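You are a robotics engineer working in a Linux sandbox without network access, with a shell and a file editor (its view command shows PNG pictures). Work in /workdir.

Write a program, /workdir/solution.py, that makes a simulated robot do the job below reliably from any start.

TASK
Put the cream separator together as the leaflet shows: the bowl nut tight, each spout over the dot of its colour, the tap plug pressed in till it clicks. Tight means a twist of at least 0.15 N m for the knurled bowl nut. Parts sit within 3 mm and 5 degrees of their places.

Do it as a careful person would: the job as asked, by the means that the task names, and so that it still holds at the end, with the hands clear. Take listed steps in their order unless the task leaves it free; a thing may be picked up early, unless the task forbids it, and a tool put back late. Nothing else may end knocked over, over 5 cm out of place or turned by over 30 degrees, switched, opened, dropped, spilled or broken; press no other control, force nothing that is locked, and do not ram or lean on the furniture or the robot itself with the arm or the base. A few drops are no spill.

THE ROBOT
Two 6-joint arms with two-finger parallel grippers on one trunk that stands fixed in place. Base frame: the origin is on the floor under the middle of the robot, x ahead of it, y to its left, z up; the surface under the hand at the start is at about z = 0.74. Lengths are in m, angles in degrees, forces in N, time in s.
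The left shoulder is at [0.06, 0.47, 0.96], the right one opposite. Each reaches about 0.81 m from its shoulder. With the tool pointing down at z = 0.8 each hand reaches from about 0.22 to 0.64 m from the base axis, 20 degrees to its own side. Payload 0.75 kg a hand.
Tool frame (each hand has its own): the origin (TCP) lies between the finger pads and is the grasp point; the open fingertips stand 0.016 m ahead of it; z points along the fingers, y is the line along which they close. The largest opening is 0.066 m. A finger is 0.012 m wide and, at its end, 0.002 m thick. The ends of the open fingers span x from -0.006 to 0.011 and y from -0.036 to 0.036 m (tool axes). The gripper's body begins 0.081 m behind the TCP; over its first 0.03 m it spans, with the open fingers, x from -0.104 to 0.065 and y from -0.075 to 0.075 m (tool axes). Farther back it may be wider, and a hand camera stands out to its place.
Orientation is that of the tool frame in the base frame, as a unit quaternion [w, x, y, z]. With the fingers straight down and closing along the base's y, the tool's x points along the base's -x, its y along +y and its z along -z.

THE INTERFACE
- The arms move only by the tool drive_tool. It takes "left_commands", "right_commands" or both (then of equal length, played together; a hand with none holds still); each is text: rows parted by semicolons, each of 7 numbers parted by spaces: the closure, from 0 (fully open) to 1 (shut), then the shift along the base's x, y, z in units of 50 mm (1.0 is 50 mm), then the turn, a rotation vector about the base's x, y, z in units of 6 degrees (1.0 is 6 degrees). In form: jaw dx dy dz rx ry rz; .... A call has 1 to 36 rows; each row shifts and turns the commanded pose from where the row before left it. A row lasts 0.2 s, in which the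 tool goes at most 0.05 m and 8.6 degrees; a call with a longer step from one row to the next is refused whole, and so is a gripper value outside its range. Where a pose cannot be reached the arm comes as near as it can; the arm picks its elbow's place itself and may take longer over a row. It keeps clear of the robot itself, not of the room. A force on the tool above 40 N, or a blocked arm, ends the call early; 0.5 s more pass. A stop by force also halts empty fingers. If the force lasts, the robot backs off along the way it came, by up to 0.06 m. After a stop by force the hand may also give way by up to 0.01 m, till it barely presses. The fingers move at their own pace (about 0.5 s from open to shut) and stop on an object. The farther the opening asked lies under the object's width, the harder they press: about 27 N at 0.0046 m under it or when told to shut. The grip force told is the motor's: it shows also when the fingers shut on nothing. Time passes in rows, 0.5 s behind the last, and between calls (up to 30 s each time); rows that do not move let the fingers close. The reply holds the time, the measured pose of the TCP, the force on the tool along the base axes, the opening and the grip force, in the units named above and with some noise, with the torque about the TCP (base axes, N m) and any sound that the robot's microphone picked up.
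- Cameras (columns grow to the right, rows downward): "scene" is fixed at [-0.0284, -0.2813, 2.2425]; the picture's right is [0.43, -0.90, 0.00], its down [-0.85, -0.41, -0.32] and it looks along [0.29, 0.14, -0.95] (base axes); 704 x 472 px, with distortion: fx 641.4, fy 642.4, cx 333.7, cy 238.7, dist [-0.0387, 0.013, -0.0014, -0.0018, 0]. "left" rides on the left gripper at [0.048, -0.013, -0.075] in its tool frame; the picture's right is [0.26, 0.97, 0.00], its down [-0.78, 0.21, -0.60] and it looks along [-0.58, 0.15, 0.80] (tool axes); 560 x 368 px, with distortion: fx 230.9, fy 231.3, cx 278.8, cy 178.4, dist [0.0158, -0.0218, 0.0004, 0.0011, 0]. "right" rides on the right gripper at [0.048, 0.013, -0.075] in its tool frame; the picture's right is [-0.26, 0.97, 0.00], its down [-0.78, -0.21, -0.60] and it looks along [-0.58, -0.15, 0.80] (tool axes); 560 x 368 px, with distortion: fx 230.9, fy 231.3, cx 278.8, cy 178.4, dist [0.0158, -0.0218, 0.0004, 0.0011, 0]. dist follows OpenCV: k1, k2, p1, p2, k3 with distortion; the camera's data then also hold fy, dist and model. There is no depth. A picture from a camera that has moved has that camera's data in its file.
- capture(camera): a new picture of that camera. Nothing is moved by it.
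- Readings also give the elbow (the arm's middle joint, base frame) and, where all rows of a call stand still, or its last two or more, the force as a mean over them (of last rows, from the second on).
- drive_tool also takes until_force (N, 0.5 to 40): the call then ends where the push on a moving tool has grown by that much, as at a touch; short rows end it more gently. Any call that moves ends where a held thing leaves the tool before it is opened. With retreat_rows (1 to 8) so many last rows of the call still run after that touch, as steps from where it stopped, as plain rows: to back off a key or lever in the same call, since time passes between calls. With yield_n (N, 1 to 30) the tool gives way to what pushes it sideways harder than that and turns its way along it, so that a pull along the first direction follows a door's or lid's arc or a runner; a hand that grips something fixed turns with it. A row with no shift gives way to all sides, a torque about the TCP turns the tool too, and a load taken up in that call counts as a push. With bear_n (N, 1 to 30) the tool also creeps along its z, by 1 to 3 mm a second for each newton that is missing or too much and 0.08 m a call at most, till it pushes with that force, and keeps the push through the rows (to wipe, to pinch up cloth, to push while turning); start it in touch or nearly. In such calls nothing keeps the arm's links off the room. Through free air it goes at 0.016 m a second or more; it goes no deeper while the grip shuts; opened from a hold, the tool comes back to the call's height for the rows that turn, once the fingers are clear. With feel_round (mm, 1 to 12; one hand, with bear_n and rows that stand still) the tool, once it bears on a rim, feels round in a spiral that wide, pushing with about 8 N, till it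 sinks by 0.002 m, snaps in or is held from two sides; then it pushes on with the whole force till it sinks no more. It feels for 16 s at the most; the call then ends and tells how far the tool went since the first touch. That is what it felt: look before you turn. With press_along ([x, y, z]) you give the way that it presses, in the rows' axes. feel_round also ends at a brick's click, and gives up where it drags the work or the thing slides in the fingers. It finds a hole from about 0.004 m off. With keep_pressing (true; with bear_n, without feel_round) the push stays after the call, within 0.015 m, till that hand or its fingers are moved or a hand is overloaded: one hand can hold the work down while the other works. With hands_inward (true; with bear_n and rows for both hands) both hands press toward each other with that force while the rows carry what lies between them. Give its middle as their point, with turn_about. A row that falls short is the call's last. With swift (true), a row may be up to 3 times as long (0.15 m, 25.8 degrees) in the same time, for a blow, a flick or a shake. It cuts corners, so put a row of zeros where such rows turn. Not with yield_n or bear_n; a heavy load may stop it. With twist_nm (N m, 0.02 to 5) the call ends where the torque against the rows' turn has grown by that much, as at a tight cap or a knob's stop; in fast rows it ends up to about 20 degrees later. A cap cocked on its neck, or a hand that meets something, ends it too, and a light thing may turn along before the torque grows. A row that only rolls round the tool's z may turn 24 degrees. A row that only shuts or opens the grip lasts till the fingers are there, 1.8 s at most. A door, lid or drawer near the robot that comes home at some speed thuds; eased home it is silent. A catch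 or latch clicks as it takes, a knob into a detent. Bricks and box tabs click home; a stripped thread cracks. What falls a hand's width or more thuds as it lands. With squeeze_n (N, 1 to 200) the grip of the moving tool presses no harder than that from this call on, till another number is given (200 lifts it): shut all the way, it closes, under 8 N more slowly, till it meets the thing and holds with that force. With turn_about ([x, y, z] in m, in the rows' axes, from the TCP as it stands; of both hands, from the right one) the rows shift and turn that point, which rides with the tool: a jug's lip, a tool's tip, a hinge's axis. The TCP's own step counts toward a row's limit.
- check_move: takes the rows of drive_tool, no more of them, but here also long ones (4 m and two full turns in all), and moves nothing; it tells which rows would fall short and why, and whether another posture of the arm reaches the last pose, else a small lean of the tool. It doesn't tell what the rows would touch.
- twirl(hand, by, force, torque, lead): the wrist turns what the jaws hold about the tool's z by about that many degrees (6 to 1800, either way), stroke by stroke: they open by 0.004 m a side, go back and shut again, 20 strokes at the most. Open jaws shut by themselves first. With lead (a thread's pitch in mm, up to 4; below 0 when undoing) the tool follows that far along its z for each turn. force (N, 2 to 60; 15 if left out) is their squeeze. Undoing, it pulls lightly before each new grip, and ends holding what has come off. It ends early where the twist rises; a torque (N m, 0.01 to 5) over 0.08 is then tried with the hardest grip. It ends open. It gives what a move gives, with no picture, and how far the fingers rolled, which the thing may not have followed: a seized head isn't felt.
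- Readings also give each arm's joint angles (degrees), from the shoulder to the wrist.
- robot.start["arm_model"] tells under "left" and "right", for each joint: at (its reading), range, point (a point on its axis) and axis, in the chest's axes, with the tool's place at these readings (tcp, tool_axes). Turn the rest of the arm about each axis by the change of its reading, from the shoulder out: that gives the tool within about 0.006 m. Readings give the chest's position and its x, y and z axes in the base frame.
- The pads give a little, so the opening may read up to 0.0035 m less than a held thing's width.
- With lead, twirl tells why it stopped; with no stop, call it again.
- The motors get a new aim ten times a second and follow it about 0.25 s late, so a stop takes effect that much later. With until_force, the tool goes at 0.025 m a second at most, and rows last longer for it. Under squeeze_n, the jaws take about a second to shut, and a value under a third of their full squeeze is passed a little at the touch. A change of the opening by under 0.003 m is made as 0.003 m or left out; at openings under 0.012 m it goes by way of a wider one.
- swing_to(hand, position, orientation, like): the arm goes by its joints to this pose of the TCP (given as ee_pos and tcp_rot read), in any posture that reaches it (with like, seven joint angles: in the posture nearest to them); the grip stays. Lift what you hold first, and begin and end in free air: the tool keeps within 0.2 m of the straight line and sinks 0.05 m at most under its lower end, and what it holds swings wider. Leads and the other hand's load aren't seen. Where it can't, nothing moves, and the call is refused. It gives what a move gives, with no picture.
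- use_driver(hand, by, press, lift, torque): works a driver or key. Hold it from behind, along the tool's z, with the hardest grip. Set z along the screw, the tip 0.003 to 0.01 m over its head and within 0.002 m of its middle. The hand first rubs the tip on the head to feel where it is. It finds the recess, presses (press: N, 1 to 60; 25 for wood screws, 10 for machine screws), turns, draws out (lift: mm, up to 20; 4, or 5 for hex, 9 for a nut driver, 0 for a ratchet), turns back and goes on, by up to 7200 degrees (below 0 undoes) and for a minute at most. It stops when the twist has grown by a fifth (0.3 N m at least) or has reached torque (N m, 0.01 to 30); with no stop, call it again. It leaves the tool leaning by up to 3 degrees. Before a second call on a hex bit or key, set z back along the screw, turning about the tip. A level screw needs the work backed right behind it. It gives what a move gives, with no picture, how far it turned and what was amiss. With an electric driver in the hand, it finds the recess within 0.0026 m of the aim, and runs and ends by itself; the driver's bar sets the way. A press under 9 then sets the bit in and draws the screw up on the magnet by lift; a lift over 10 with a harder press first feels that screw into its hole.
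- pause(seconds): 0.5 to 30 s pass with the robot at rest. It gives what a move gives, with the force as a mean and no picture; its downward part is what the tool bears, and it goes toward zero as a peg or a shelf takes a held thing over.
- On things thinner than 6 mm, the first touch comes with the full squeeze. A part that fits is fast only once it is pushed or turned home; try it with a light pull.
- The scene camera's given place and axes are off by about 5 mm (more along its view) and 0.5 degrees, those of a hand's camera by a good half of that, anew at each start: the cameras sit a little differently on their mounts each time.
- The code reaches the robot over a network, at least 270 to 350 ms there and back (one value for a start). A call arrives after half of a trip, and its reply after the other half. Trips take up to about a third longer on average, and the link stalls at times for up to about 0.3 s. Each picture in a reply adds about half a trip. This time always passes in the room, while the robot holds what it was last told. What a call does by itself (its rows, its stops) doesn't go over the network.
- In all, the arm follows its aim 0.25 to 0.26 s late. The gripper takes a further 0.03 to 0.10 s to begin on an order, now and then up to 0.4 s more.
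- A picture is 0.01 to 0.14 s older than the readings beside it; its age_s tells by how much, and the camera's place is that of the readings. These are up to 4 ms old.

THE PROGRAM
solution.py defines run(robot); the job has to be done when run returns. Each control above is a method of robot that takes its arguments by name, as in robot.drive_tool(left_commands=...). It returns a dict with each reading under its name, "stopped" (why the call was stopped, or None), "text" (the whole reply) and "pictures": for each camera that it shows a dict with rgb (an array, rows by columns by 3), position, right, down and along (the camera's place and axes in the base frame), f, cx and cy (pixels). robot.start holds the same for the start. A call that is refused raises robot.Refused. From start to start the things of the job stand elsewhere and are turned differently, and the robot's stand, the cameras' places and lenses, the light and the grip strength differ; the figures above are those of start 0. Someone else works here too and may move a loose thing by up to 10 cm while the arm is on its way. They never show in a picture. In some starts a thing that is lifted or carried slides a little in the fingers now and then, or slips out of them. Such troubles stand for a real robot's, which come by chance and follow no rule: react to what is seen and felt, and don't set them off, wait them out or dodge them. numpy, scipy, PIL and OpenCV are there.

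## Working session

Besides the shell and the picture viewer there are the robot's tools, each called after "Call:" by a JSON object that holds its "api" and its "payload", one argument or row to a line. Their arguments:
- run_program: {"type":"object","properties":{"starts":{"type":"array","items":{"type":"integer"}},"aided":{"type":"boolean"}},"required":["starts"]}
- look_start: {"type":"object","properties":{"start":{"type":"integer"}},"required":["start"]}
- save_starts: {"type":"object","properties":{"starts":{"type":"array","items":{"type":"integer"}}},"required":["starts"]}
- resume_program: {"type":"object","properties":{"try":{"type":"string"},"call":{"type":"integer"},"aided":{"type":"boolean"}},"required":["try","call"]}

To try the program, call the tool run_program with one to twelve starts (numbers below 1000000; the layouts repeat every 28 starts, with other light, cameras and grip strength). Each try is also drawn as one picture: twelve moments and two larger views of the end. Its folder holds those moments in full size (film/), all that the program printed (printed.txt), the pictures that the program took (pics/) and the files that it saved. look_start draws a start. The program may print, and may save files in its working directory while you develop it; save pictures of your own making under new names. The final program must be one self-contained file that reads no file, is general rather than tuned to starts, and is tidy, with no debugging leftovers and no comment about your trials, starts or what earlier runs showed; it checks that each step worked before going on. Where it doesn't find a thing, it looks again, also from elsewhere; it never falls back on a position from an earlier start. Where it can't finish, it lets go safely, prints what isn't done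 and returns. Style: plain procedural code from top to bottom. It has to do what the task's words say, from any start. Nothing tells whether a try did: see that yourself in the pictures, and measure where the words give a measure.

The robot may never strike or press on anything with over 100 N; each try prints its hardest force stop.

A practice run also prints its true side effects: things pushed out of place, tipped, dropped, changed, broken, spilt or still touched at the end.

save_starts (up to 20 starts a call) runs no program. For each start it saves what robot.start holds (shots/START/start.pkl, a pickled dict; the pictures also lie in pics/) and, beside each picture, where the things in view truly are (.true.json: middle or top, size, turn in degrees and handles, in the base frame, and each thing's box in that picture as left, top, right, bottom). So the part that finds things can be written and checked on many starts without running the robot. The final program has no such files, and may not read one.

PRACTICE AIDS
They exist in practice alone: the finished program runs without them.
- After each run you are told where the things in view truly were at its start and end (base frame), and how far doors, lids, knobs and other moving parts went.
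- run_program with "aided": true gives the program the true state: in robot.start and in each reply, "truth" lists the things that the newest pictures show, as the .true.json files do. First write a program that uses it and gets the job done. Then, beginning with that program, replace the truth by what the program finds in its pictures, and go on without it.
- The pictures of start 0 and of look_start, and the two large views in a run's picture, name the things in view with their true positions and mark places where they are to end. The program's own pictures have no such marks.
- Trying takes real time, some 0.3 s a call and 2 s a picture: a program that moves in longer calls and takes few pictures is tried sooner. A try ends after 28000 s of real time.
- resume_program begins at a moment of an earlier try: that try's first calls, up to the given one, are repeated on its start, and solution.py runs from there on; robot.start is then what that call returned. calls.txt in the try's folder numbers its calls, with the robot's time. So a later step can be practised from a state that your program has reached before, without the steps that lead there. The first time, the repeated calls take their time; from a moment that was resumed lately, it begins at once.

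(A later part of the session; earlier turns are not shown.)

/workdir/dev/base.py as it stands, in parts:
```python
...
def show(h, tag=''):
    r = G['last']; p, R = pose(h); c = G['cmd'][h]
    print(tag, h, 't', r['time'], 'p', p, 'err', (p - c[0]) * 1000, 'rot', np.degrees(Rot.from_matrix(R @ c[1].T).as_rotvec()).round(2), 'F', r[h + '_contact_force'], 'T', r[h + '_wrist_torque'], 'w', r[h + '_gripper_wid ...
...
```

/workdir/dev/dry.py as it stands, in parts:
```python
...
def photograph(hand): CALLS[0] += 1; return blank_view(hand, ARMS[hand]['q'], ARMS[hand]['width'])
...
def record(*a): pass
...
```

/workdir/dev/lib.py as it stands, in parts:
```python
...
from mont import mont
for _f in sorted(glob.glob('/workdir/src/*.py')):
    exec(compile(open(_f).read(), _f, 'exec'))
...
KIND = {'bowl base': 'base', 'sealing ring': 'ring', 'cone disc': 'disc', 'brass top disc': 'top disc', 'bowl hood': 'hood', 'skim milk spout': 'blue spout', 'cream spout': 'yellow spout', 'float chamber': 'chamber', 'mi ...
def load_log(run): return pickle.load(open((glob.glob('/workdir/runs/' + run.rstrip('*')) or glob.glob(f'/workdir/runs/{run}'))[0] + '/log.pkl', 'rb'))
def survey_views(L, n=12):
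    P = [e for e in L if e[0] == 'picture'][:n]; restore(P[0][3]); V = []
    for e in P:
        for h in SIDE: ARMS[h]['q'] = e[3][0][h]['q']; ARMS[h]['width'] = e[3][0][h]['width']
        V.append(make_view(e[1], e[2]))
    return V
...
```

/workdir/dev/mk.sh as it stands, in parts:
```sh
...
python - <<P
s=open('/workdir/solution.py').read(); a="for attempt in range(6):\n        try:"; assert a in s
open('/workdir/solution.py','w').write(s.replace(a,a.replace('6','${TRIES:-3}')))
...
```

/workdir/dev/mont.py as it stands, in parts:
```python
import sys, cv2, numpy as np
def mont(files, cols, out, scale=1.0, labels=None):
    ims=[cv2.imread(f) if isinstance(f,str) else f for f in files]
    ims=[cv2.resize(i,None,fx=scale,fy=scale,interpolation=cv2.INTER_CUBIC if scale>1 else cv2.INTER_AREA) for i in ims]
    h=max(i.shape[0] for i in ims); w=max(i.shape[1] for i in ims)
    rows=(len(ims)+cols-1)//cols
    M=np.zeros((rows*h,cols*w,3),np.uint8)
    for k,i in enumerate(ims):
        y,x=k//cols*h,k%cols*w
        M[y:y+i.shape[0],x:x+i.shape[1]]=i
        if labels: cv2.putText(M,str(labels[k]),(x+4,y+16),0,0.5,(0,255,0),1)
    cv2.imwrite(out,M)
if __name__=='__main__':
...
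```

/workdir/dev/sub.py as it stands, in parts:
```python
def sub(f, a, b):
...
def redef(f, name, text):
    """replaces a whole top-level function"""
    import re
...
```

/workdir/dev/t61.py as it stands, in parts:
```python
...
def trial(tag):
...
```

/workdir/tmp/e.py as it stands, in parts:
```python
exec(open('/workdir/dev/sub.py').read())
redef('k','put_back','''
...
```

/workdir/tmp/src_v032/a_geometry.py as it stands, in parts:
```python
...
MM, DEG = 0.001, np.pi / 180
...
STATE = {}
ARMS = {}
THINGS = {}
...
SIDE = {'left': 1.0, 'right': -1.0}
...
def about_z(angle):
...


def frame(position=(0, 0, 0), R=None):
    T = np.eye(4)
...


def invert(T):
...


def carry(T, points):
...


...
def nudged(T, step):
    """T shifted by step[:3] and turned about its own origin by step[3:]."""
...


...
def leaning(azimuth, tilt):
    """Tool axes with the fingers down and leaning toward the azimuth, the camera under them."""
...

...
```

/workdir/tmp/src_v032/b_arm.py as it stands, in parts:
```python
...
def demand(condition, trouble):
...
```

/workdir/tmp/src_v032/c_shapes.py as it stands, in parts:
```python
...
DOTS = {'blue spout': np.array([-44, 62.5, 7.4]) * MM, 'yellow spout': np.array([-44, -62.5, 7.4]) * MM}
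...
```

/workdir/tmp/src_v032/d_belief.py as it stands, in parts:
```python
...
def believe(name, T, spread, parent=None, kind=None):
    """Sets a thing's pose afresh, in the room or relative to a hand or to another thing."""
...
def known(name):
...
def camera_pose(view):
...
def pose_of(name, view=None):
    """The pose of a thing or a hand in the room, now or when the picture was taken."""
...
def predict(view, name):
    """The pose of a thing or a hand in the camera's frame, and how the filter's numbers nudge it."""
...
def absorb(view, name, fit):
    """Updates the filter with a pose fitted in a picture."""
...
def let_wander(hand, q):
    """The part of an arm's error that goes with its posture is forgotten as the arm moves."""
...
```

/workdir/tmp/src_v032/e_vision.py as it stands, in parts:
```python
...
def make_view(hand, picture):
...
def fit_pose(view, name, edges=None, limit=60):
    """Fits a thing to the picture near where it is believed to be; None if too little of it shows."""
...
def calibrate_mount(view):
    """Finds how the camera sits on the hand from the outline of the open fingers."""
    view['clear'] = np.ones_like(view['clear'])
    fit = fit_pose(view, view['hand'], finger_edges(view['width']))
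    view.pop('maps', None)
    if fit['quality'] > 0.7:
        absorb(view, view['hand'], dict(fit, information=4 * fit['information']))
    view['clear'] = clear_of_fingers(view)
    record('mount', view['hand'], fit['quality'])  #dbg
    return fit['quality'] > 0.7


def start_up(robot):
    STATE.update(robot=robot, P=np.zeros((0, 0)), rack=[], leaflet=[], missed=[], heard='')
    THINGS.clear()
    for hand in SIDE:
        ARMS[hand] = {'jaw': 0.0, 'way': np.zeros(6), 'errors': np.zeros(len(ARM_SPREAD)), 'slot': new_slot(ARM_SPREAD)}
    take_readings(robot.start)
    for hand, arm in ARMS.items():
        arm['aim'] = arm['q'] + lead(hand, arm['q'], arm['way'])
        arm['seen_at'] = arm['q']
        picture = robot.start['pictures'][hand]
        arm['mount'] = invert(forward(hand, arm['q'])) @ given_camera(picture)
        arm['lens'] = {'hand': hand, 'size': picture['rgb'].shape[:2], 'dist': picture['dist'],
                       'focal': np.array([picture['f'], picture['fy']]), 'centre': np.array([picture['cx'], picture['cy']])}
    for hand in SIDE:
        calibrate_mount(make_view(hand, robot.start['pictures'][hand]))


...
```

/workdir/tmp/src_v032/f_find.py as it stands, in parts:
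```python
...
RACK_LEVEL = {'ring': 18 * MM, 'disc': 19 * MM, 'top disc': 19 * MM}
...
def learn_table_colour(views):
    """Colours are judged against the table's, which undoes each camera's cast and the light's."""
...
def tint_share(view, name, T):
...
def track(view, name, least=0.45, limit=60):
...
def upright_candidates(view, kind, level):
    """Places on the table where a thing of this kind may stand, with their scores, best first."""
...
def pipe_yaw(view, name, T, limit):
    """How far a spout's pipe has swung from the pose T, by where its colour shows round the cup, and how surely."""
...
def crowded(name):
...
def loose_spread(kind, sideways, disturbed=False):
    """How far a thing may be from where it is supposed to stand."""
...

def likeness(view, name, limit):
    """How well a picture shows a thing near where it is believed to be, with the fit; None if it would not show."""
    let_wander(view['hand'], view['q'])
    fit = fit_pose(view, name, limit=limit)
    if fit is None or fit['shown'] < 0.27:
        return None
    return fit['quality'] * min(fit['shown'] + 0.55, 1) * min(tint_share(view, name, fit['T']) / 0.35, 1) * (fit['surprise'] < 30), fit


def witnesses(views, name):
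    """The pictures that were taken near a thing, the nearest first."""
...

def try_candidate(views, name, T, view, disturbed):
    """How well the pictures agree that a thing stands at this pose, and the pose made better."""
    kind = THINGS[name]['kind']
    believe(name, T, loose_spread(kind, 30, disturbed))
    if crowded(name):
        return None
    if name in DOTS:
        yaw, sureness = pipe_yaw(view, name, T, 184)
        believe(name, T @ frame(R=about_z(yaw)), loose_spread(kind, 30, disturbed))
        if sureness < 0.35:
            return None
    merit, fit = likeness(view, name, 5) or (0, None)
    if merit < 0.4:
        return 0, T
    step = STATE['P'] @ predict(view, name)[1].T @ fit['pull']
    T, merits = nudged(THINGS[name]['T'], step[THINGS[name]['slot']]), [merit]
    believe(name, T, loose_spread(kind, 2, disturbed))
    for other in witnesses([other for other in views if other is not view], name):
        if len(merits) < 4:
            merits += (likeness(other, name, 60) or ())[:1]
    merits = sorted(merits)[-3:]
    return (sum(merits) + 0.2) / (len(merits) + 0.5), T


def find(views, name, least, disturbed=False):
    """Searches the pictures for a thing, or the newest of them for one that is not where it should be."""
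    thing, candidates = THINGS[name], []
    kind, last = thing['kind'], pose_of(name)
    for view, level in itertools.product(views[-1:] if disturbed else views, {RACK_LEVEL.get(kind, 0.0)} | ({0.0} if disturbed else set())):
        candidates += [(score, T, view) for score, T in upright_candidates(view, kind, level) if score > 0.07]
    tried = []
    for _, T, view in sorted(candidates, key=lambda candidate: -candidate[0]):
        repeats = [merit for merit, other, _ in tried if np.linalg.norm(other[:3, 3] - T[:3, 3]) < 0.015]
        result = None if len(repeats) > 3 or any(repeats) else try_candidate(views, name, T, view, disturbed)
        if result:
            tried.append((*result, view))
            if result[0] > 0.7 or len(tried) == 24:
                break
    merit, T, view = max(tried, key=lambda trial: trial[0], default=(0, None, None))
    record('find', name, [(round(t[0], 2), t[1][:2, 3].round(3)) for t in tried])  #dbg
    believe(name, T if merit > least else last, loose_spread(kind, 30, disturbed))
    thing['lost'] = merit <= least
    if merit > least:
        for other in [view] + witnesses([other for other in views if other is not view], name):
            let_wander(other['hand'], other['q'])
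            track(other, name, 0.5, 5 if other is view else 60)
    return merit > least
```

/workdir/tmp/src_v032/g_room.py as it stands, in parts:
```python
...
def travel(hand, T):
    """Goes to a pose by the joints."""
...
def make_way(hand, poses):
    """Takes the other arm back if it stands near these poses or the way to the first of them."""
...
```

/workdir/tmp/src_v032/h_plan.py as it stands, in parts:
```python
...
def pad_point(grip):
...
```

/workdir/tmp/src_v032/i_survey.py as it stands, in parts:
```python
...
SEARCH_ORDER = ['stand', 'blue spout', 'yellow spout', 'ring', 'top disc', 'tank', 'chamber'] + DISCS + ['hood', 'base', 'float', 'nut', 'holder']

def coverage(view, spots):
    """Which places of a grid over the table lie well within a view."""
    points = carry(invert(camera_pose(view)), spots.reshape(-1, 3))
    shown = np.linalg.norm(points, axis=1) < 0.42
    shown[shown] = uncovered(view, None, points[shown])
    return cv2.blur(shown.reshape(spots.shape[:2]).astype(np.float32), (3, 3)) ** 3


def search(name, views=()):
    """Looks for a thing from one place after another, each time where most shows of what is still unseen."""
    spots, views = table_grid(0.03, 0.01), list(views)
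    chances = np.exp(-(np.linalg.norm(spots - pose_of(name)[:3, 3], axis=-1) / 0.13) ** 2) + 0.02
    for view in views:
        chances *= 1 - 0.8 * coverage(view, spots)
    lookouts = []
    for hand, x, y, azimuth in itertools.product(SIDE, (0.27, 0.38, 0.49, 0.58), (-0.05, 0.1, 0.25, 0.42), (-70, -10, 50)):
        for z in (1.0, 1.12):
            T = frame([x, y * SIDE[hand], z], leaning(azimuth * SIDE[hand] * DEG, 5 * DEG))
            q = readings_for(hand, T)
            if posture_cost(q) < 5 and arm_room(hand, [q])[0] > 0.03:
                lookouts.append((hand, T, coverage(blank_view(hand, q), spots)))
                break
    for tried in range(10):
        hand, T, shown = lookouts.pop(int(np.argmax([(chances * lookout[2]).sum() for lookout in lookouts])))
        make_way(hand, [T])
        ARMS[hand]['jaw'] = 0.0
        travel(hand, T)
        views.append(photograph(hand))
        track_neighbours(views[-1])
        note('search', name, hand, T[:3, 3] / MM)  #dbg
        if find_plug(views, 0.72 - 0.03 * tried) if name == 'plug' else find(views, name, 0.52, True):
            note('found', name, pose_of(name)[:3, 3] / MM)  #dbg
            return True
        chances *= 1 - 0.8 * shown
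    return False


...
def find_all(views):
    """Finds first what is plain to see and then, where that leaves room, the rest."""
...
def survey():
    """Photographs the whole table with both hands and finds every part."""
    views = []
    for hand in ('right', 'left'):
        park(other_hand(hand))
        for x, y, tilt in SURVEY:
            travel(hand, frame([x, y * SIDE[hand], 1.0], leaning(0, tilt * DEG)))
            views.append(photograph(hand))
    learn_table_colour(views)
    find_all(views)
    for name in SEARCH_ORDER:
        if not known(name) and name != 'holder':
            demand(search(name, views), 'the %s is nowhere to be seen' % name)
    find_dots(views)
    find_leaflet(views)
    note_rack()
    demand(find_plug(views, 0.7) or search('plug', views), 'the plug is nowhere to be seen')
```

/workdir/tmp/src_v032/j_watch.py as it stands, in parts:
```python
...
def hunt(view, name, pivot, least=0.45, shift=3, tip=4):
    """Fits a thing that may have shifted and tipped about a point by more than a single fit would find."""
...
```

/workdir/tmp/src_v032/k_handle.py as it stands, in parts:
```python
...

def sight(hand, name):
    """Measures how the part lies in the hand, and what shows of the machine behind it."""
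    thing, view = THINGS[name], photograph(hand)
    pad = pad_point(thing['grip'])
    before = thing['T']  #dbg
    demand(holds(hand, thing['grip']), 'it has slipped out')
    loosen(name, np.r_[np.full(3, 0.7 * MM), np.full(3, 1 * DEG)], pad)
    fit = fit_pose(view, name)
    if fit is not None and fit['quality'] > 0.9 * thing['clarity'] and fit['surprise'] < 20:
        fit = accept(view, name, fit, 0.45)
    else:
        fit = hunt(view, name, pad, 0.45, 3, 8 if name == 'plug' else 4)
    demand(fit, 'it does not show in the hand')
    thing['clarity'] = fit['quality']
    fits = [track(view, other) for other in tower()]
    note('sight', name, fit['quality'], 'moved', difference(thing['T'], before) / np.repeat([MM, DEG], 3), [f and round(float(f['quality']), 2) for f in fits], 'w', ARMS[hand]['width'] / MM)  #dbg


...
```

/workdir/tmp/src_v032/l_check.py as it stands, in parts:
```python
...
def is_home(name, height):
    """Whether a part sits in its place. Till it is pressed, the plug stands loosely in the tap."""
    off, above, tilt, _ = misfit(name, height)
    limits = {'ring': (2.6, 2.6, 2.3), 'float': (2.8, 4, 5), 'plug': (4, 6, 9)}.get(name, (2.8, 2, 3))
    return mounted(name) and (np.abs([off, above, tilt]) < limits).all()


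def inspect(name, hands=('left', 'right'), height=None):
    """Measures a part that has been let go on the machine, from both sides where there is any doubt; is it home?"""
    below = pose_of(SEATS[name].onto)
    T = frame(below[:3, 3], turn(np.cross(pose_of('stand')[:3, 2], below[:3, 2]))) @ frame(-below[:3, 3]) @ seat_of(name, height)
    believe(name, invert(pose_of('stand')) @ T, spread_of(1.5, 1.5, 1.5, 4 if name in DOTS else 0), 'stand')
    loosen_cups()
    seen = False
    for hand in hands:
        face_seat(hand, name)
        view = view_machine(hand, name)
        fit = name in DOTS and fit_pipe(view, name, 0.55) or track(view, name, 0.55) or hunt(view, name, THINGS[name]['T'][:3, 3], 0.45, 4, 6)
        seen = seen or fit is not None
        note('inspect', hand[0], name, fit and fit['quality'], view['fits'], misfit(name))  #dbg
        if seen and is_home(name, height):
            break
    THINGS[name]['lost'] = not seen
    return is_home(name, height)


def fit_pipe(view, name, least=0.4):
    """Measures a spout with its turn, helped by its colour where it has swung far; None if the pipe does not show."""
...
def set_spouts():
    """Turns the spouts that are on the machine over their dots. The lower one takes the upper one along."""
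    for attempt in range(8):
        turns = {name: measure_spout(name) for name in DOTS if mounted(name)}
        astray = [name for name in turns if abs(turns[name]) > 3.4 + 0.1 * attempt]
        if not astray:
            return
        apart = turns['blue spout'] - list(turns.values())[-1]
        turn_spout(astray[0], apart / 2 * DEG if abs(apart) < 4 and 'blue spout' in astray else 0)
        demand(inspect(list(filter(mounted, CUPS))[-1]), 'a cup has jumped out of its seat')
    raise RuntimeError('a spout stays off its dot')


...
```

```bash
cd /workdir && cp -r src tmp/src_v032b && cat > tmp/e1.py <<'E'
exec(open('/workdir/dev/sub.py').read())
sub('l', "limits = {'ring': (2.6, 2.6, 2.3),", "limits = {'ring': (3.5, 2.8, 1.4),")
sub('l', '''def inspect(name,''', '''def measure_seated(view, name):
    """Fits a part near its seat. The ring may hang on the edge beside its groove, which a single fit would miss."""
    foot = THINGS[name]['T'][:3, 3]
    if name == 'ring':
        fit = hunt(view, name, foot, 0.45, 1.5, 3)
    else:
        fit = name in DOTS and fit_pipe(view, name, 0.55) or track(view, name, 0.55)
    return fit or hunt(view, name, foot, 0.45, 4, 6)


def inspect(name,''')
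sub('l', '''        fit = name in DOTS and fit_pipe(view, name, 0.55) or track(view, name, 0.55) or hunt(view, name, THINGS[name]['T'][:3, 3], 0.45, 4, 6)
''', '''        fit = measure_seated(view, name)
''')
sub('k', '''    sight(hand, name)
    make_way(hand, [over(seat.clear + 6)])''', '''    sight(hand, name)
    demand(carry(invert(THINGS[name]['T']), pad_point(grip))[2] < (grip.height + 5.5) * MM, 'it has slid too far to be carried')
    make_way(hand, [over(seat.clear + 6)])''')
redef('f', 'try_candidate', '''def try_candidate(views, name, T, view, disturbed):
    """How well the pictures agree that a thing stands at this pose, the pose made better, and the best view with its fit."""
    kind = THINGS[name]['kind']
    believe(name, T, loose_spread(kind, 30, disturbed))
    if crowded(name):
        return None
    if name in DOTS:
        yaw, sureness = pipe_yaw(view, name, T, 184)
        believe(name, T @ frame(R=about_z(yaw)), loose_spread(kind, 30, disturbed))
        if sureness < 0.35:
            return None
    sightings = likeness(view, name, 5)
    if not sightings or sightings[0][0] < 0.4:
        return 0, T, None, None
    step = STATE['P'] @ predict(view, name)[1].T @ sightings[0][2]['pull']
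    T = nudged(THINGS[name]['T'], step[THINGS[name]['slot']])
    believe(name, T, loose_spread(kind, 2, disturbed))
    for other in witnesses(views, name):
        if other is not view and len(sightings) < 4:
            sightings += likeness(other, name, 60)
    merits = sorted(merit for merit, _, _ in sightings)[-3:]
    _, view, fit = max(sightings, key=lambda sighting: sighting[0] + 0.2 * sighting[2]['shown'] + 0.05 * (sighting[1] is view))
    return (sum(merits) + 0.2) / (len(merits) + 0.5), T, view, fit
''')
redef('f', 'likeness', '''def likeness(view, name, limit):
    """How well a picture shows a thing near where it is believed to be: a list of merit, view and fit, empty if it would not show."""
    let_wander(view['hand'], view['q'])
    fit = fit_pose(view, name, limit=limit)
    if fit is None or fit['shown'] < 0.27:
        return []
    colour = min(tint_share(view, name, fit['T']) / 0.35, 1)
    return [(fit['quality'] * min(fit['shown'] + 0.55, 1) * colour * (fit['surprise'] < 30), view, fit)]
''')
redef('f', 'find', '''def find(views, name, least, disturbed=False):
    """Searches the pictures for a thing, or the newest of them for one that is not where it should be."""
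    thing, candidates = THINGS[name], []
    kind, last = thing['kind'], pose_of(name)
    levels = {RACK_LEVEL.get(kind, 0.0)} | ({0.0} if disturbed else set())
    for view, level in itertools.product(views[-1:] if disturbed else views, levels):
        candidates += [(score, T, view) for score, T in upright_candidates(view, kind, level) if score > 0.07]
    tried = []
    for _, T, view in sorted(candidates, key=lambda candidate: -candidate[0]):
        repeats = [merit for merit, other, _, _ in tried if np.linalg.norm(other[:3, 3] - T[:3, 3]) < 0.015]
        result = None if len(repeats) > 3 or any(repeats) else try_candidate(views, name, T, view, disturbed)
        if result:
            tried.append(result)
            if result[0] > 0.7 or len(tried) == 24:
                break
    merit, T, view, fit = max(tried, key=lambda trial: trial[0], default=(0, None, None, None))
    record('find', name, [(round(t[0], 2), t[1][:2, 3].round(3)) for t in tried])  #dbg
    believe(name, T if merit > least else last, loose_spread(kind, 30, disturbed))
    thing['lost'] = merit <= least
    if merit > least:
        let_wander(view['hand'], view['q'])
        absorb(view, name, fit)
        for other in witnesses(views, name):
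            if other is not view:
                let_wander(other['hand'], other['q'])
                track(other, name, 0.5)
    return merit > least
''')
E
python3 tmp/e1.py && cat > dev/t76.py <<'E'
# offline survey over logs: found counts, errors against truth, mean quality
import sys; sys.path.insert(0,'/workdir/dev')
from lib import *
import os
for run in sys.argv[1:]:
    t0 = time.time()
    L = load_log(run)
    V = survey_views(L)
    if len(V) < 12: continue
    learn_table_colour(V)
    try: find_all(V)
    except Exception as e: print(run, 'FAIL', e); continue
    truth = {}
    for e in [e for e in L if e[0] == 'picture'][:12]:
        t = e[4]; t = t['things'] if isinstance(t, dict) else t
        for th in t or []:
            if th['name'] in KIND and 'centre' in th: truth.setdefault(KIND[th['name']], []).append(th['centre'][:2])
    errs, qs = [], {'left': [], 'right': []}
    for name in SEARCH_ORDER:
        k = THINGS[name]['kind']
        if known(name) and k in truth and name not in DOTS:
            errs.append(np.linalg.norm(np.array(truth[k]) - pose_of(name)[:2, 3], axis=1).min() / MM)
    for v in V:
        let_wander(v['hand'], v['q'])
        for name in SEARCH_ORDER:
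            if known(name) and np.linalg.norm(camera_pose(v)[:3, 3] - pose_of(name)[:3, 3]) < 0.4:
                f = fit_pose(v, name)
                if f and f['shown'] > 0.6: qs[v['hand']].append(f['quality'])
    print(run, 'missing', [n for n in SEARCH_ORDER if not known(n)], 'err %.1f %.1f' % (np.mean(errs), np.max(errs)), 'q', {h[0]: (round(float(np.mean(q)), 2), round(float(np.min(q)), 2)) for h, q in qs.items() if q},
          'mount', [round(float(e[2]), 2) for e in L if e[0] == 'mount'], '%.0fs' % (time.time() - t0), flush=True)
E
(OMP_NUM_THREADS=1 python3 dev/t76.py 032_start68 032_start60 032_start61 032_start63 032_start64 032_start66 > tmp/a.txt 2>&1 & OMP_NUM_THREADS=1 python3 dev/t76.py 032_start56 032_start69 032_start73 032_start80 032_start81 032_start82 > tmp/b.txt 2>&1; wait); cat tmp/a.txt tmp/b.txt | cut -c1-200 | head -n 40
```

```text
032_start68 missing [] err 5.4 8.9 q {'l': (0.83, 0.72), 'r': (0.72, 0.61)} mount [0.95, 0.98] 30s
032_start60 missing [] err 5.5 6.9 q {'l': (0.77, 0.67), 'r': (0.73, 0.62)} mount [0.95, 0.94] 34s
032_start61 missing [] err 4.8 9.6 q {'l': (0.77, 0.63), 'r': (0.68, 0.58)} mount [0.97, 0.9] 38s
032_start63 missing ['holder'] err 5.5 7.7 q {'l': (0.75, 0.62), 'r': (0.75, 0.69)} mount [0.91, 0.94] 35s
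032_start64 missing [] err 12.7 16.0 q {'l': (0.78, 0.66), 'r': (0.65, 0.58)} mount [0.95, 0.96] 34s
032_start66 missing [] err 10.2 13.2 q {'l': (0.76, 0.56), 'r': (0.74, 0.65)} mount [0.97, 0.97] 31s
032_start56 missing [] err 4.9 10.2 q {'l': (0.8, 0.66), 'r': (0.72, 0.61)} mount [0.95, 0.96] 30s
032_start69 missing [] err 10.4 13.6 q {'l': (0.72, 0.63), 'r': (0.75, 0.66)} mount [0.95, 0.94] 39s
032_start73 missing [] err 3.6 11.2 q {'l': (0.79, 0.69), 'r': (0.74, 0.68)} mount [0.96, 0.96] 37s
032_start80 missing [] err 4.4 6.2 q {'l': (0.77, 0.66), 'r': (0.67, 0.55)} mount [0.96, 0.95] 35s
032_start81 missing [] err 10.5 12.7 q {'l': (0.74, 0.66), 'r': (0.76, 0.67)} mount [0.91, 0.96] 35s
032_start82 missing [] err 3.4 8.0 q {'l': (0.78, 0.73), 'r': (0.71, 0.63)} mount [0.97, 0.92] 31s
```

```bash
cd /workdir && cat > tmp/e2.py <<'E'
exec(open('/workdir/dev/sub.py').read())
sub('e', '''    for hand in SIDE:
        calibrate_mount(make_view(hand, robot.start['pictures'][hand]))
''', '''    for hand in SIDE:
        calibrate_mount(make_view(hand, robot.start['pictures'][hand]))
    STATE['blank filter'] = STATE['P'].copy(), {hand: arm['errors'].copy() for hand, arm in ARMS.items()}


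def forget_things():
    """Takes the filter back to before any part was seen, so that a wrong fit leaves no trace."""
    P, errors = STATE['blank filter']
    STATE.update(P=P.copy(), rack=[], leaflet=[])
    THINGS.clear()
    for hand, arm in ARMS.items():
        arm['errors'] = errors[hand].copy()
''')
sub('e', "missed=[], heard='')", "missed=[], heard='', chance=np.random.default_rng(0))")
sub('e', '''    record('mount', view['hand'], fit['quality'])  #dbg
    return fit['quality'] > 0.7
''', '''    record('mount', view['hand'], fit['quality'])  #dbg
''')
sub('i', '''    """Photographs the whole table with both hands and finds every part."""
    views = []
''', '''    """Photographs the whole table with both hands and finds every part. A second time, it looks from other places."""
    views, aside = [], jitter() * bool(THINGS)
''')
sub('i', '''            travel(hand, frame([x, y * SIDE[hand], 1.0], leaning(0, tilt * DEG)))
            views.append(photograph(hand))
''', '''            travel(hand, frame([x, y * SIDE[hand], 1.0] + aside, leaning(0, tilt * DEG)))
            views.append(photograph(hand))
    forget_things()
''')
sub('i', '''def coverage(''', '''def jitter():
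    return STATE['chance'].uniform([-20, -20, 0], [5, 20, 25]) * MM


def coverage(''')
sub('i', "T = frame([x, y * SIDE[hand], z], leaning(", "T = frame([x, y * SIDE[hand], z] + jitter(), leaning(")
sub('n', "for attempt in range(6):", "for attempt in range(8):")
E
python3 tmp/e2.py; cat src/a_geometry.py; cat dev/build.sh dev/mk.sh dev/xmain* dev/dry.py; cat src/*.py | grep -v '#dbg' | awk 'length > 130' | wc -l;  cat src/*.py | grep -v '#dbg' | awk 'length > 120' | wc -l; cat src/*.py | grep -v '#dbg' | wc -l
```

```text
"""Puts the cream separator together with two soft arms, guided by their hand cameras."""
import collections
import itertools

import cv2
import numpy as np
from scipy.spatial.distance import cdist

MM, DEG = 0.001, np.pi / 180
TABLE = 0.74
UP = np.array([0.0, 0.0, 1.0])
STATE = {}
ARMS = {}
THINGS = {}

# ---------------------------------------------------------------- geometry

UPPER_ARM, FOREARM, WRIST, ELBOW_BEND = 0.3059, 0.300, 0.1997, 11.2 * DEG
SIDE = {'left': 1.0, 'right': -1.0}
JOINT_LOW = np.array([-170, -95, 24, -165, 12, -168]) * DEG
JOINT_HIGH = np.array([170, 68.5, 165, 165, 120, 168]) * DEG


def turn(vector):
    return cv2.Rodrigues(np.asarray(vector, float))[0]


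def turn_vector(R):
    skew = np.array([R[2, 1] - R[1, 2], R[0, 2] - R[2, 0], R[1, 0] - R[0, 1]]) / 2
    size = np.linalg.norm(skew)
    return skew * np.arctan2(size, (np.trace(R) - 1) / 2) / max(size, 1e-12)


def about_y(angle):
    c, s = np.cos(angle), np.sin(angle)
    return np.array([[c, 0, s], [0, 1, 0], [-s, 0, c]])


def about_z(angle):
    c, s = np.cos(angle), np.sin(angle)
    return np.array([[c, -s, 0], [s, c, 0], [0, 0, 1]])


def frame(position=(0, 0, 0), R=None):
    T = np.eye(4)
    T[:3, 3] = position
    if R is not None:
        T[:3, :3] = R
    return T


def invert(T):
    return frame(-T[:3, :3].T @ T[:3, 3], T[:3, :3].T)


def carry(T, points):
    return np.asarray(points) @ T[:3, :3].T + T[:3, 3]


def shifted(T, shift):
    return frame(T[:3, 3] + shift, T[:3, :3])


def nudged(T, step):
    """T shifted by step[:3] and turned about its own origin by step[3:]."""
    return frame(T[:3, 3] + step[:3], turn(step[3:]) @ T[:3, :3])


def difference(A, B):
    """The step that nudges B into A."""
    return np.r_[A[:3, 3] - B[:3, 3], turn_vector(A[:3, :3] @ B[:3, :3].T)]


def cross_matrix(v):
    return np.array([[0, -v[2], v[1]], [v[2], 0, -v[0]], [-v[1], v[0], 0]])


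def wrap(angle):
    return (angle + np.pi) % (2 * np.pi) - np.pi


def leaning(azimuth, tilt):
    """Tool axes with the fingers down and leaning toward the azimuth, the camera under them."""
    return about_z(azimuth) @ about_y(np.pi - tilt)


def shoulder(hand):
    return np.array([0.06, 0.47 * SIDE[hand], 0.96])


def linkage(hand, q):
    """The tool's pose at these joint angles, with each joint's axis and a point on it."""
    waist = about_z(q[0])
    fore = waist @ about_y(q[1] + q[2])
    rolled = fore @ about_z(q[3])
    R = rolled @ about_y(q[4]) @ about_z(q[5])
    root = shoulder(hand)
    elbow = root + UPPER_ARM * (waist @ about_y(q[1] + ELBOW_BEND))[:, 2]
    wrist = elbow + FOREARM * fore[:, 2]
    axes = np.array([UP, waist[:, 1], waist[:, 1], fore[:, 2], rolled[:, 1], R[:, 2]])
    return frame(wrist + WRIST * R[:, 2], R), axes, np.array([root, root, elbow, wrist, wrist, wrist])


def forward(hand, q):
    return linkage(hand, q)[0]


def jacobian(hand, q, point):
    _, axes, pivots = linkage(hand, q)
    return np.hstack([np.cross(axes, point - pivots), axes]).T


def inverse(hand, T):
    """Joint angles for a tool pose, or None where it is out of reach."""
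    wrist = T[:3, 3] - WRIST * T[:3, 2] - shoulder(hand)
    cosine = (wrist @ wrist - UPPER_ARM ** 2 - FOREARM ** 2) / (2 * UPPER_ARM * FOREARM)
    if abs(cosine) > 1:
        return None
    waist, bend = np.arctan2(wrist[1], wrist[0]), np.arccos(cosine)
    lean = np.arctan2(np.hypot(*wrist[:2]), wrist[2]) - np.arctan2(FOREARM * np.sin(bend), UPPER_ARM + FOREARM * cosine)
    M = (about_z(waist) @ about_y(lean + bend)).T @ T[:3, :3]
    return np.array([waist, lean - ELBOW_BEND, bend + ELBOW_BEND, np.arctan2(M[1, 2], M[0, 2]),
                     np.arccos(np.clip(M[2, 2], -1, 1)), np.arctan2(M[2, 1], -M[2, 0])])


def gravity_levers(hand, q):
    """How hard the arm's weight turns each joint, about 1 at full stretch."""
    T, axes, pivots = linkage(hand, q)
    centres = np.array([pivots[2], pivots[3], carry(T, [-0.02, 0, -0.12])])
    weights = np.array([[0, 0, 0], [0.5, 0.5, 0.9], [0, 0.8, 1.6], [0, 0, 12], [0, 0, 12], [0, 0, 12]])
    arms = weights @ centres - weights.sum(1)[:, None] * pivots
    return (np.cross(arms, -UP) * axes).sum(1)


#!/bin/bash
# dev build: modules + debugging helpers + the given main
cd /workdir; (cat src/a_geometry.py dev/dbg.py; for f in src/[b-y]_*.py; do cat $f; done; cat ${1:-src/z_run.py}) > solution.py; python -m py_compile solution.py
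#!/bin/bash
# mk.sh "python expr for PARTS" ["RESUME tuple"] : dev build
cd /workdir; (sed '/^def run(robot)/,$d' src/z_run.py; echo "PARTS = $1"; echo "RESUME = ${2:-None}"; cat ${MAIN:-dev/xmain.py}) > tmp/main.py; dev/build.sh tmp/main.py
python - <<P
s=open('/workdir/solution.py').read(); a="for attempt in range(6):\n        try:"; assert a in s
open('/workdir/solution.py','w').write(s.replace(a,a.replace('6','${TRIES:-3}')))
P
def run(robot):
    robot = Counted(robot)
    try:
        if RESUME:
            load_checkpoint(robot, *RESUME)
        else:
            start_up(robot)
            survey()
            checkpoint('survey')
        for name in list(SEATS):
            if name not in PARTS: del SEATS[name]
        todo = list(steps())
        if RESUME and RESUME[1] != 'survey':
            todo = todo[int(RESUME[1].split()[0]) + 1:]
        first = len(list(steps())) - len(todo)
        for index, (aim, step, names) in enumerate(todo, first):
            persist(step, names, [n for _, _, ns in list(steps())[:index] for n in ns])
            note('DONE', aim, truth_of(*TRUTH.get(names[0], names)) if names else '')
            checkpoint('%d %s' % (index, aim))
            save_log()
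    except Exception as e:
        import traceback; note('CRASH', traceback.format_exc()); print('CRASH', repr(e))
    try:
        free_hands(); park('right'); park('left')
    except Exception as e:
        import traceback; note('CRASH', traceback.format_exc()); print('CRASH', repr(e))
    save_log()
TRUTH = {'blue spout': ['skim'], 'yellow spout': ['spout'], 'chamber': ['chamber', 'spout'], 'tank': ['tank', 'spout'], 'plug': ['plug', 'tank'], 'top disc': ['brass']}
# dry.py "n,n" [v] [cups] : the whole job with a perfect arm and stubbed vision
exec(open('/workdir/dev/lib.py').read())
import traceback; _grip()
OUT = []; NOW = {'step': '', 'width': 0.0, 'worst': {}}
VERB = 'v' in sys.argv
def reply():
    STATE['reply'] = {'stopped': None, 'time': 0, **{h + k: np.zeros(3) for h in SIDE for k in ('_contact_force', '_wrist_torque')}}
    return dict(STATE['reply'])
def send(hand, aims, **o):
    CALLS[0] += 1
    a = ARMS[hand]; a['width'] = max(OPENING * (1 - a['jaw']), NOW['width'] if held_by(hand) or NOW.get('taking') == hand else 0); return reply()
def follow(hand, path, rest=1, free=True, **o):
    send(hand, []); a = ARMS[hand]
    skip = [NOW.get('name')] + (['hood', 'nut'] if 'tight' in NOW['step'] else [])
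    room = min(gaps([tool_pose(hand, q) for q in path], hand_balls(a['width']), skip).min(), gaps([forearm_pose(hand, q) for q in path], FOREARM_BALLS).min())
    gap = arms_apart(hand, path, [ARMS[other_hand(hand)]['q']]).min()
    caller = [f.name for f in traceback.extract_stack() if f.name not in ('follow', 'move', 'glide', 'send')][-2:]
    if room < -1.5 * MM or gap < (0 if 'tight' in NOW['step'] else 8 * MM): OUT.append('%s: %s %s room %.0f apart %.0f' % (NOW['step'], hand[0], '>'.join(caller), room / MM, gap / MM))
    a['q'] = path[-1].copy(); a['aim'] = path[-1].copy(); return reply()
def photograph(hand): CALLS[0] += 1; return blank_view(hand, ARMS[hand]['q'], ARMS[hand]['width'])
def fit_pose(view, name, edges=None, limit=60):
    T = predict(view, name)[0]
    if T[2, 3] < -0.1: return None
    p = visible_edges(view, THINGS[name]['kind'], T)[0]; free = uncovered(view, name, carry(T, p)); p = p[free]
    if len(p) < 12: return None
    return {'T': T, 'prior': T, 'quality': 0.8, 'surprise': 0, 'shown': free.mean(), 'count': len(p), 'outlying': np.ones((np.hypot(p[:, 0], p[:, 1]) > 0.065).sum())}
def absorb(*a): pass
def truth_of(*a): return ""
def hunt(view, name, *a): return track(view, name)
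def track_neighbours(*a): pass
def view_machine(hand, skip=None): return dict(photograph(hand), fits=[])
def track_lying_plug(view): return track(view, 'plug')
def pipe_yaw(*a): return 0.0, 0.8
def record(*a): pass
def search(name, views=()): OUT.append(NOW['step'] + ': SEARCH ' + name); THINGS[name]['lost'] = False; return True
def note(*w):
    text = ' '.join(('%.1f' % x if isinstance(x, float) else str(np.round(x)) if isinstance(x, np.ndarray) else str(x)) for x in w)
    if VERB and w[0] in ('no post', 'watch', 'plan', 'relay', 'post', 'strokes', 'press with', 'take off', 'turn spout', 'draw out', 'push', 'put back'): print('   ', text[:150])
    if w[0] == 'no post' or w[0] == 'watch' and w[3] is None and not NOW['worst'].get((NOW['step'], 'w')): OUT.append(NOW['step'] + ': ' + text[:20]); NOW['worst'][NOW['step'], 'w'] = 1
    if w[0] == 'plan' and w[4] > 7 or w[0] == 'press with' and w[2] > 7: OUT.append(text[:60])
    if w[0] == 'push': OUT.append(text[:30])
    if w[0] == 'relay': OUT.append('%s: relay %s %s%d %.1f>%.1f' % (NOW['step'][:5], w[1], w[2][0], w[4], w[5], w[6][0]))
def press(hand, q, point, force, shift):
    STATE['heard'] += 'snap' if 'press' in NOW['step'] and force > 6 else ''; return reply()
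_take, _stroke, _seek = take, stroke_nut, seek_pipe
def take(name, plan):
    NOW.update(name=name, width=plan['grip'].width * MM, taking=plan['hand'])
    try: _take(name, plan)
    finally: NOW['taking'] = None
def stroke_nut(hand, grip, idle):
    THINGS['nut']['T'] = frame([0, 0, 0.164]); NOW.update(width=0.028, taking=hand); _stroke(hand, grip, idle); NOW['taking'] = None; return True
_pinch = pinch_neck
def pinch_neck(hand, hold): NOW.update(width=0.031, taking=hand); _pinch(hand, hold); NOW['taking'] = None
def seek_pipe(hands, name):
    ok = _seek(hands, name)
    if not ok: OUT.append(NOW['step'] + ': pipe unseen')
    return ok
def extra_turns():
    for name, angle in ('blue spout', 20), ('blue spout', -20), ('yellow spout', 15), ('yellow spout', -15):
        NOW.update(step='turn %s %d' % (name[0], angle), name=name)
        THINGS[name]['T'] = invert(pose_of('stand')) @ seat_of(name) @ frame(R=about_z(angle * DEG))
        try: measure_spout(name); turn_spout(name, 0)
        except RuntimeError as e: OUT.append('%s: FAIL %s' % (NOW['step'], e))
        THINGS[name]['T'] = invert(pose_of('stand')) @ seat_of(name)
def extra_mend():
    for name in CUPS[:0:-1]: NOW['step'] = 'off ' + name; take_off(name)
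def dry(n):
    restore(pickle.load(open('/workdir/tmp/snap_%d.pkl' % n, 'rb'))); STATE['heard'] = ''; OUT.clear(); CALLS[0] = 0; NOW['worst'] = {}; t = time.time()
    for a in ARMS.values(): a.update(borne=0, squeeze=0.0, jaw=0.0, width=OPENING, aim=a['q'].copy())
    for th in THINGS.values(): th.pop('origin', None)
    reply()
    if 'nut' in sys.argv:
        for name in list(SEATS)[2:9]: del SEATS[name]
    if 'cups' in sys.argv:
        for name in list(SEATS)[:11]:
            if name in ('base', 'hood', 'nut'): believe(name, invert(pose_of('stand')) @ seat_of(name), np.zeros(6), 'stand')
            else: del THINGS[name]
    todo = list(steps())[12 if 'cups' in sys.argv else 0:] + ([('turns', extra_turns, ()), ('mend', extra_mend, ())] if 'x' in sys.argv else [])
    for aim, step, names in todo[:5] if 'nut' in sys.argv else todo:
        NOW.update(step=aim.replace('fit the ', '').replace(' the', '')[:12], name=names[0] if names else 'plug')
        if VERB: print(aim)
        try: step(*names)
        except RuntimeError as e:
            OUT.append('%s: FAIL %s in %s' % (NOW['step'], e, '>'.join(f.name for f in traceback.extract_tb(e.__traceback__)[1:-1])))
            pickle.dump(snapshot(), open('/workdir/tmp/fail_%d.pkl' % n, 'wb'))
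            if not names: continue
            believe(names[0], invert(pose_of('stand')) @ seat_of(names[0]), np.zeros(6), 'stand')
            THINGS[names[0]].setdefault('origin', frame([0.3, -0.45, TABLE]))
            for h in SIDE: ARMS[h].update(q=readings_for(h, frame([0.36, 0.45 * SIDE[h], 1.03], leaning(0, 10 * DEG))), jaw=0.0)
    print(n, '(%d calls %.0fs)' % (CALLS[0], time.time() - t), ' | '.join(dict.fromkeys(OUT)), flush=True)
if __name__ == '__main__':
    for n in sys.argv[1].split(','): dry(int(n))
33
82
2398
```

```bash
cd /workdir && cat > dev/final.py <<'E'
# final.py [out] : tidy build, and a report of unused names and long lines
import ast, glob, re, sys, builtins
text = ''.join(open(f).read().rstrip('\n') + '\n\n\n' for f in sorted(glob.glob('/workdir/src/*.py')))
text = ''.join(l for l in text.splitlines(True) if '#dbg' not in l)
text = re.sub(r'\n{4,}', '\n\n\n', text).rstrip('\n') + '\n'
out = sys.argv[1] if len(sys.argv) > 1 else '/workdir/tmp/final.py'
open(out, 'w').write(text)
tree = ast.parse(text)
loads = {}
for n in ast.walk(tree):
    if isinstance(n, ast.Name) and isinstance(n.ctx, ast.Load): loads[n.id] = loads.get(n.id, 0) + 1
top = set()
for n in tree.body:
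    if isinstance(n, ast.FunctionDef):
        if n.name in top: print('twice', n.name)
        top.add(n.name)
    elif isinstance(n, ast.Assign): top |= {x.id for t in n.targets for x in ast.walk(t) if isinstance(x, ast.Name)}
    elif isinstance(n, (ast.Import, ast.ImportFrom)): top |= {a.asname or a.name for a in n.names}
print('unused', [n for n in top if n not in loads])
for f in tree.body:
    if isinstance(f, ast.FunctionDef):
        st = {x.id for x in ast.walk(f) if isinstance(x, ast.Name) and isinstance(x.ctx, ast.Store)} | {x.arg for x in ast.walk(f) if isinstance(x, ast.arg)}
        st |= {x.name for x in ast.walk(f) if isinstance(x, ast.ExceptHandler)}
        ld = {x.id for x in ast.walk(f) if isinstance(x, ast.Name) and isinstance(x.ctx, ast.Load)}
        if st - ld - {'_', None}: print('unused local', f.name, st - ld - {'_'})
        if ld - st - top - set(dir(builtins)): print('UNDEFINED', f.name, ld - st - top - set(dir(builtins)))
        if st & top: print('shadows', f.name, st & top)
print(len(text.splitlines()), 'lines')
for i, l in enumerate(text.splitlines(), 1):
    if len(l) > 130: print(i, len(l), l.strip()[:200])
E
python3 dev/final.py | head -n 90
```

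```text
unused ['run', 'wrap']
shadows nearest_edges {'steps'}
shadows coarse_match {'steps'}
shadows upright_candidates {'share'}
shadows note_rack {'steps'}
shadows travel {'steps'}
shadows all_holds {'holds'}
shadows picking {'holds'}
shadows placing {'holds'}
shadows loosen {'steps'}
shadows hunt {'steps'}
unused local view_machine {'fits'}
unused local sight {'fits'}
shadows foreseen {'holds'}
shadows set_spouts {'apart'}
shadows plan_strokes {'steps', 'holds'}
2398 lines
232 154 'stand': [body([50.3, 7, 35.2, 20.3, 35.2, 61.3, 52, 75, 52, 96.8, 47.3, 96.8, 45.8, 95.3, 45.8, 75.7, 12.1, 75.7, 12.1, 88, 5, 88, 5, 111, 0, 111])],
239 132 'blue spout': [cup(58, [45.8, 39, 42, 39, 42, 45, 38.9, 45, 38.9, 36, 45.8, 36, 45.8, 8, 42.5, 8, 42.5, 0, 45, 0]), pipe(55.6)],
250 151 FITTINGS = [((90, 154), (-23, 23), (0, 126)), ((30, 90), (-20, 20), (0, 56)), ((113, 131), (-47, -23), (35, 112)), ((111, 133), (-100, -46), (33, 55))]
408 131 bent = np.stack([x * radial + 2 * p1 * x * y + p2 * (r2 + 2 * x * x), y * radial + p1 * (r2 + 2 * y * y) + 2 * p2 * x * y], -1)
519 137 return np.c_[r * c, r * s, z], np.c_[along_r * c - round_ * s, along_r * s + round_ * c, along_z], np.c_[out_r * c, out_r * s, out_z]
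631 133 fit.update(T=nudged(fit['T'], fit['C'] @ balance - away), information=H, pull=balance, surprise=balance @ fit['C'] @ balance)
642 131 grow = pixel_rates(view, fit['T'], points, radial).mean(0) - pixel_rates(view, fit['T'], centre[None], radial.mean(0)[None])[0]
653 143 pull_to_edges(view, fit, np.r_[points, points], np.r_[best[1], best[1]], np.repeat(np.eye(2), len(at), 0), np.full(2 * len(at), 0.01), 1e3)
696 131 pull_to_edges(view, fit, points, at + offsets[:, None] * normals, normals, np.minimum(strength / 8, 1), 0.15 * reach + 0.2)
708 139 for a, b, parts in zip(corners, corners[1:], (np.linspace(0.2, 0.95, 24), np.linspace(0.25, 0.75, 8), np.linspace(0.05, 0.8, 24))):
805 135 green, blue, bright = np.moveaxis(hues(cv2.GaussianBlur(view['rgb'], (0, 0), 0.7)) - ARMS[view['hand']]['table colour'], -1, 0)
856 134 tiles = tiles[(pixel_values(near, project(view, inside)) > 0.01) & (np.linalg.norm(inside, axis=1) < 0.5) & (inside[:, 2] > 0.05)]
883 132 along, radius = np.array([[0, 8, 16, 26, 36, 46, 56, 64, 70, 76, 81], [4.4, 4.4, 7.6, 5, 5, 5, 5, 11.7, 11.7, 11.7, 11.7]]) * MM
923 138 scores = share(pale, strip & (across < 210)) * share(seen - pale, before) - 0.2 * share(pale, strip & (np.abs(across - 228) < 12))
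975 133 others = [footprint(other) for other, thing in THINGS.items() if other != name and not thing['lost'] and thing['parent'] is None]
988 134 """How well a picture shows a thing near where it is believed to be: a list of merit, view and fit, empty if it would not show."""
1062 146 [-15, 10, -27, 9], [13, 14, -27, 12], [-21, 15, -43, 14], [17, 18, -43, 16], [-10, 18, -60, 19], [10, 18, -60, 19]]) * MM
1063 146 HAND_BALLS = np.array([[x, y, -79, 21] for x in (-10, 10) for y in range(-60, 61, 24)] + [[36, 0, -84, 16], [54, -13, -79, 16], [54, 13, -79, 16],
1183 138 uprights = [((-20, -14), (-38, 38), (0, 18)), ((14, 20), (-38, 38), (0, 18))] if name == 'ring' else [((-8, 8), (-8, 8), (0, 46))]
1327 131 Grip = collections.namedtuple('Grip', 'radius height along opening width release tilts endwise', defaults=[range(0, 66, 5), False])
1330 132 'disc': DISC_GRIPS, 'top disc': DISC_GRIPS, 'hood': [Grip(0, 62, 10, 58, 32.4, 46)], 'nut': [Grip(0, 8, 11, 52, 28.4, 42)],
1332 160 'chamber': [Grip(48.9, 45, -2.5, 26, 6.2, 28)], 'float': [Grip(0, 21, 10, 34, 13.8, 26, range(0, 41, 5)), Grip(0, 21, 10, 34, 13.8, 26, (45, 50, 55))],
1409 131 skews = np.array([0] if name != 'plug' or 'place' in hold else [0, -20, 20, -40, 40, -55, 55] if slender else [0, -15, 15])
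1412 137 costs = visit_costs(hold['hand'], [] if slender else [name], start @ poses, 0.005 if name == 'plug' else 0.05, grip.opening * MM)
1417 132 room = gaps(start @ poses, np.r_[hand_balls(grip.width * MM), hand_balls((grip.width + grip.opening) / 2 * MM)], [name])
1434 146 SEARCH_ORDER = ['stand', 'blue spout', 'yellow spout', 'ring', 'top disc', 'tank', 'chamber'] + DISCS + ['hood', 'base', 'float', 'nut', 'holder']
1707 134 tip, head = (pixel_values(tone, project(view, carry(seen, np.outer(np.arange(start, start + 14), UP) * MM))) for start in (2, 66))
1828 142 """Brings the held part over the machine and lowers it. Where it meets an edge, it goes up, is aimed afresh and pushed a little harder."""
2114 135 cost = visit_costs(hand, ['plug'], [frame(head() - R @ FINGERTIP, R)], 0.03, 0)[0] + (tilt / 40) ** 2 + abs(aside) / (20 * DEG)
2163 141 room = apart(poses, hand_balls(NUT_GRIP.release * MM), [bowl @ holds[index] for index in able], hand_balls(NECK_GRIP.width * MM))
2174 138 best = {'merit': merit, 'hand': hand, 'grip': grips[first], 'stroke': steps * 15 * DEG, 'hold': holds[able[hold]]}
2215 138 reply = orbit(hand, axis @ frame(PITCH * start / (2 * np.pi) * UP), grip, start, end, PITCH * (start - end) / (2 * np.pi), free=False)
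2221 143 """Grips the nut, turns it on and goes back. It is tight when, for some steps running, the twist beyond the idle one is well over TIGHT."""
```

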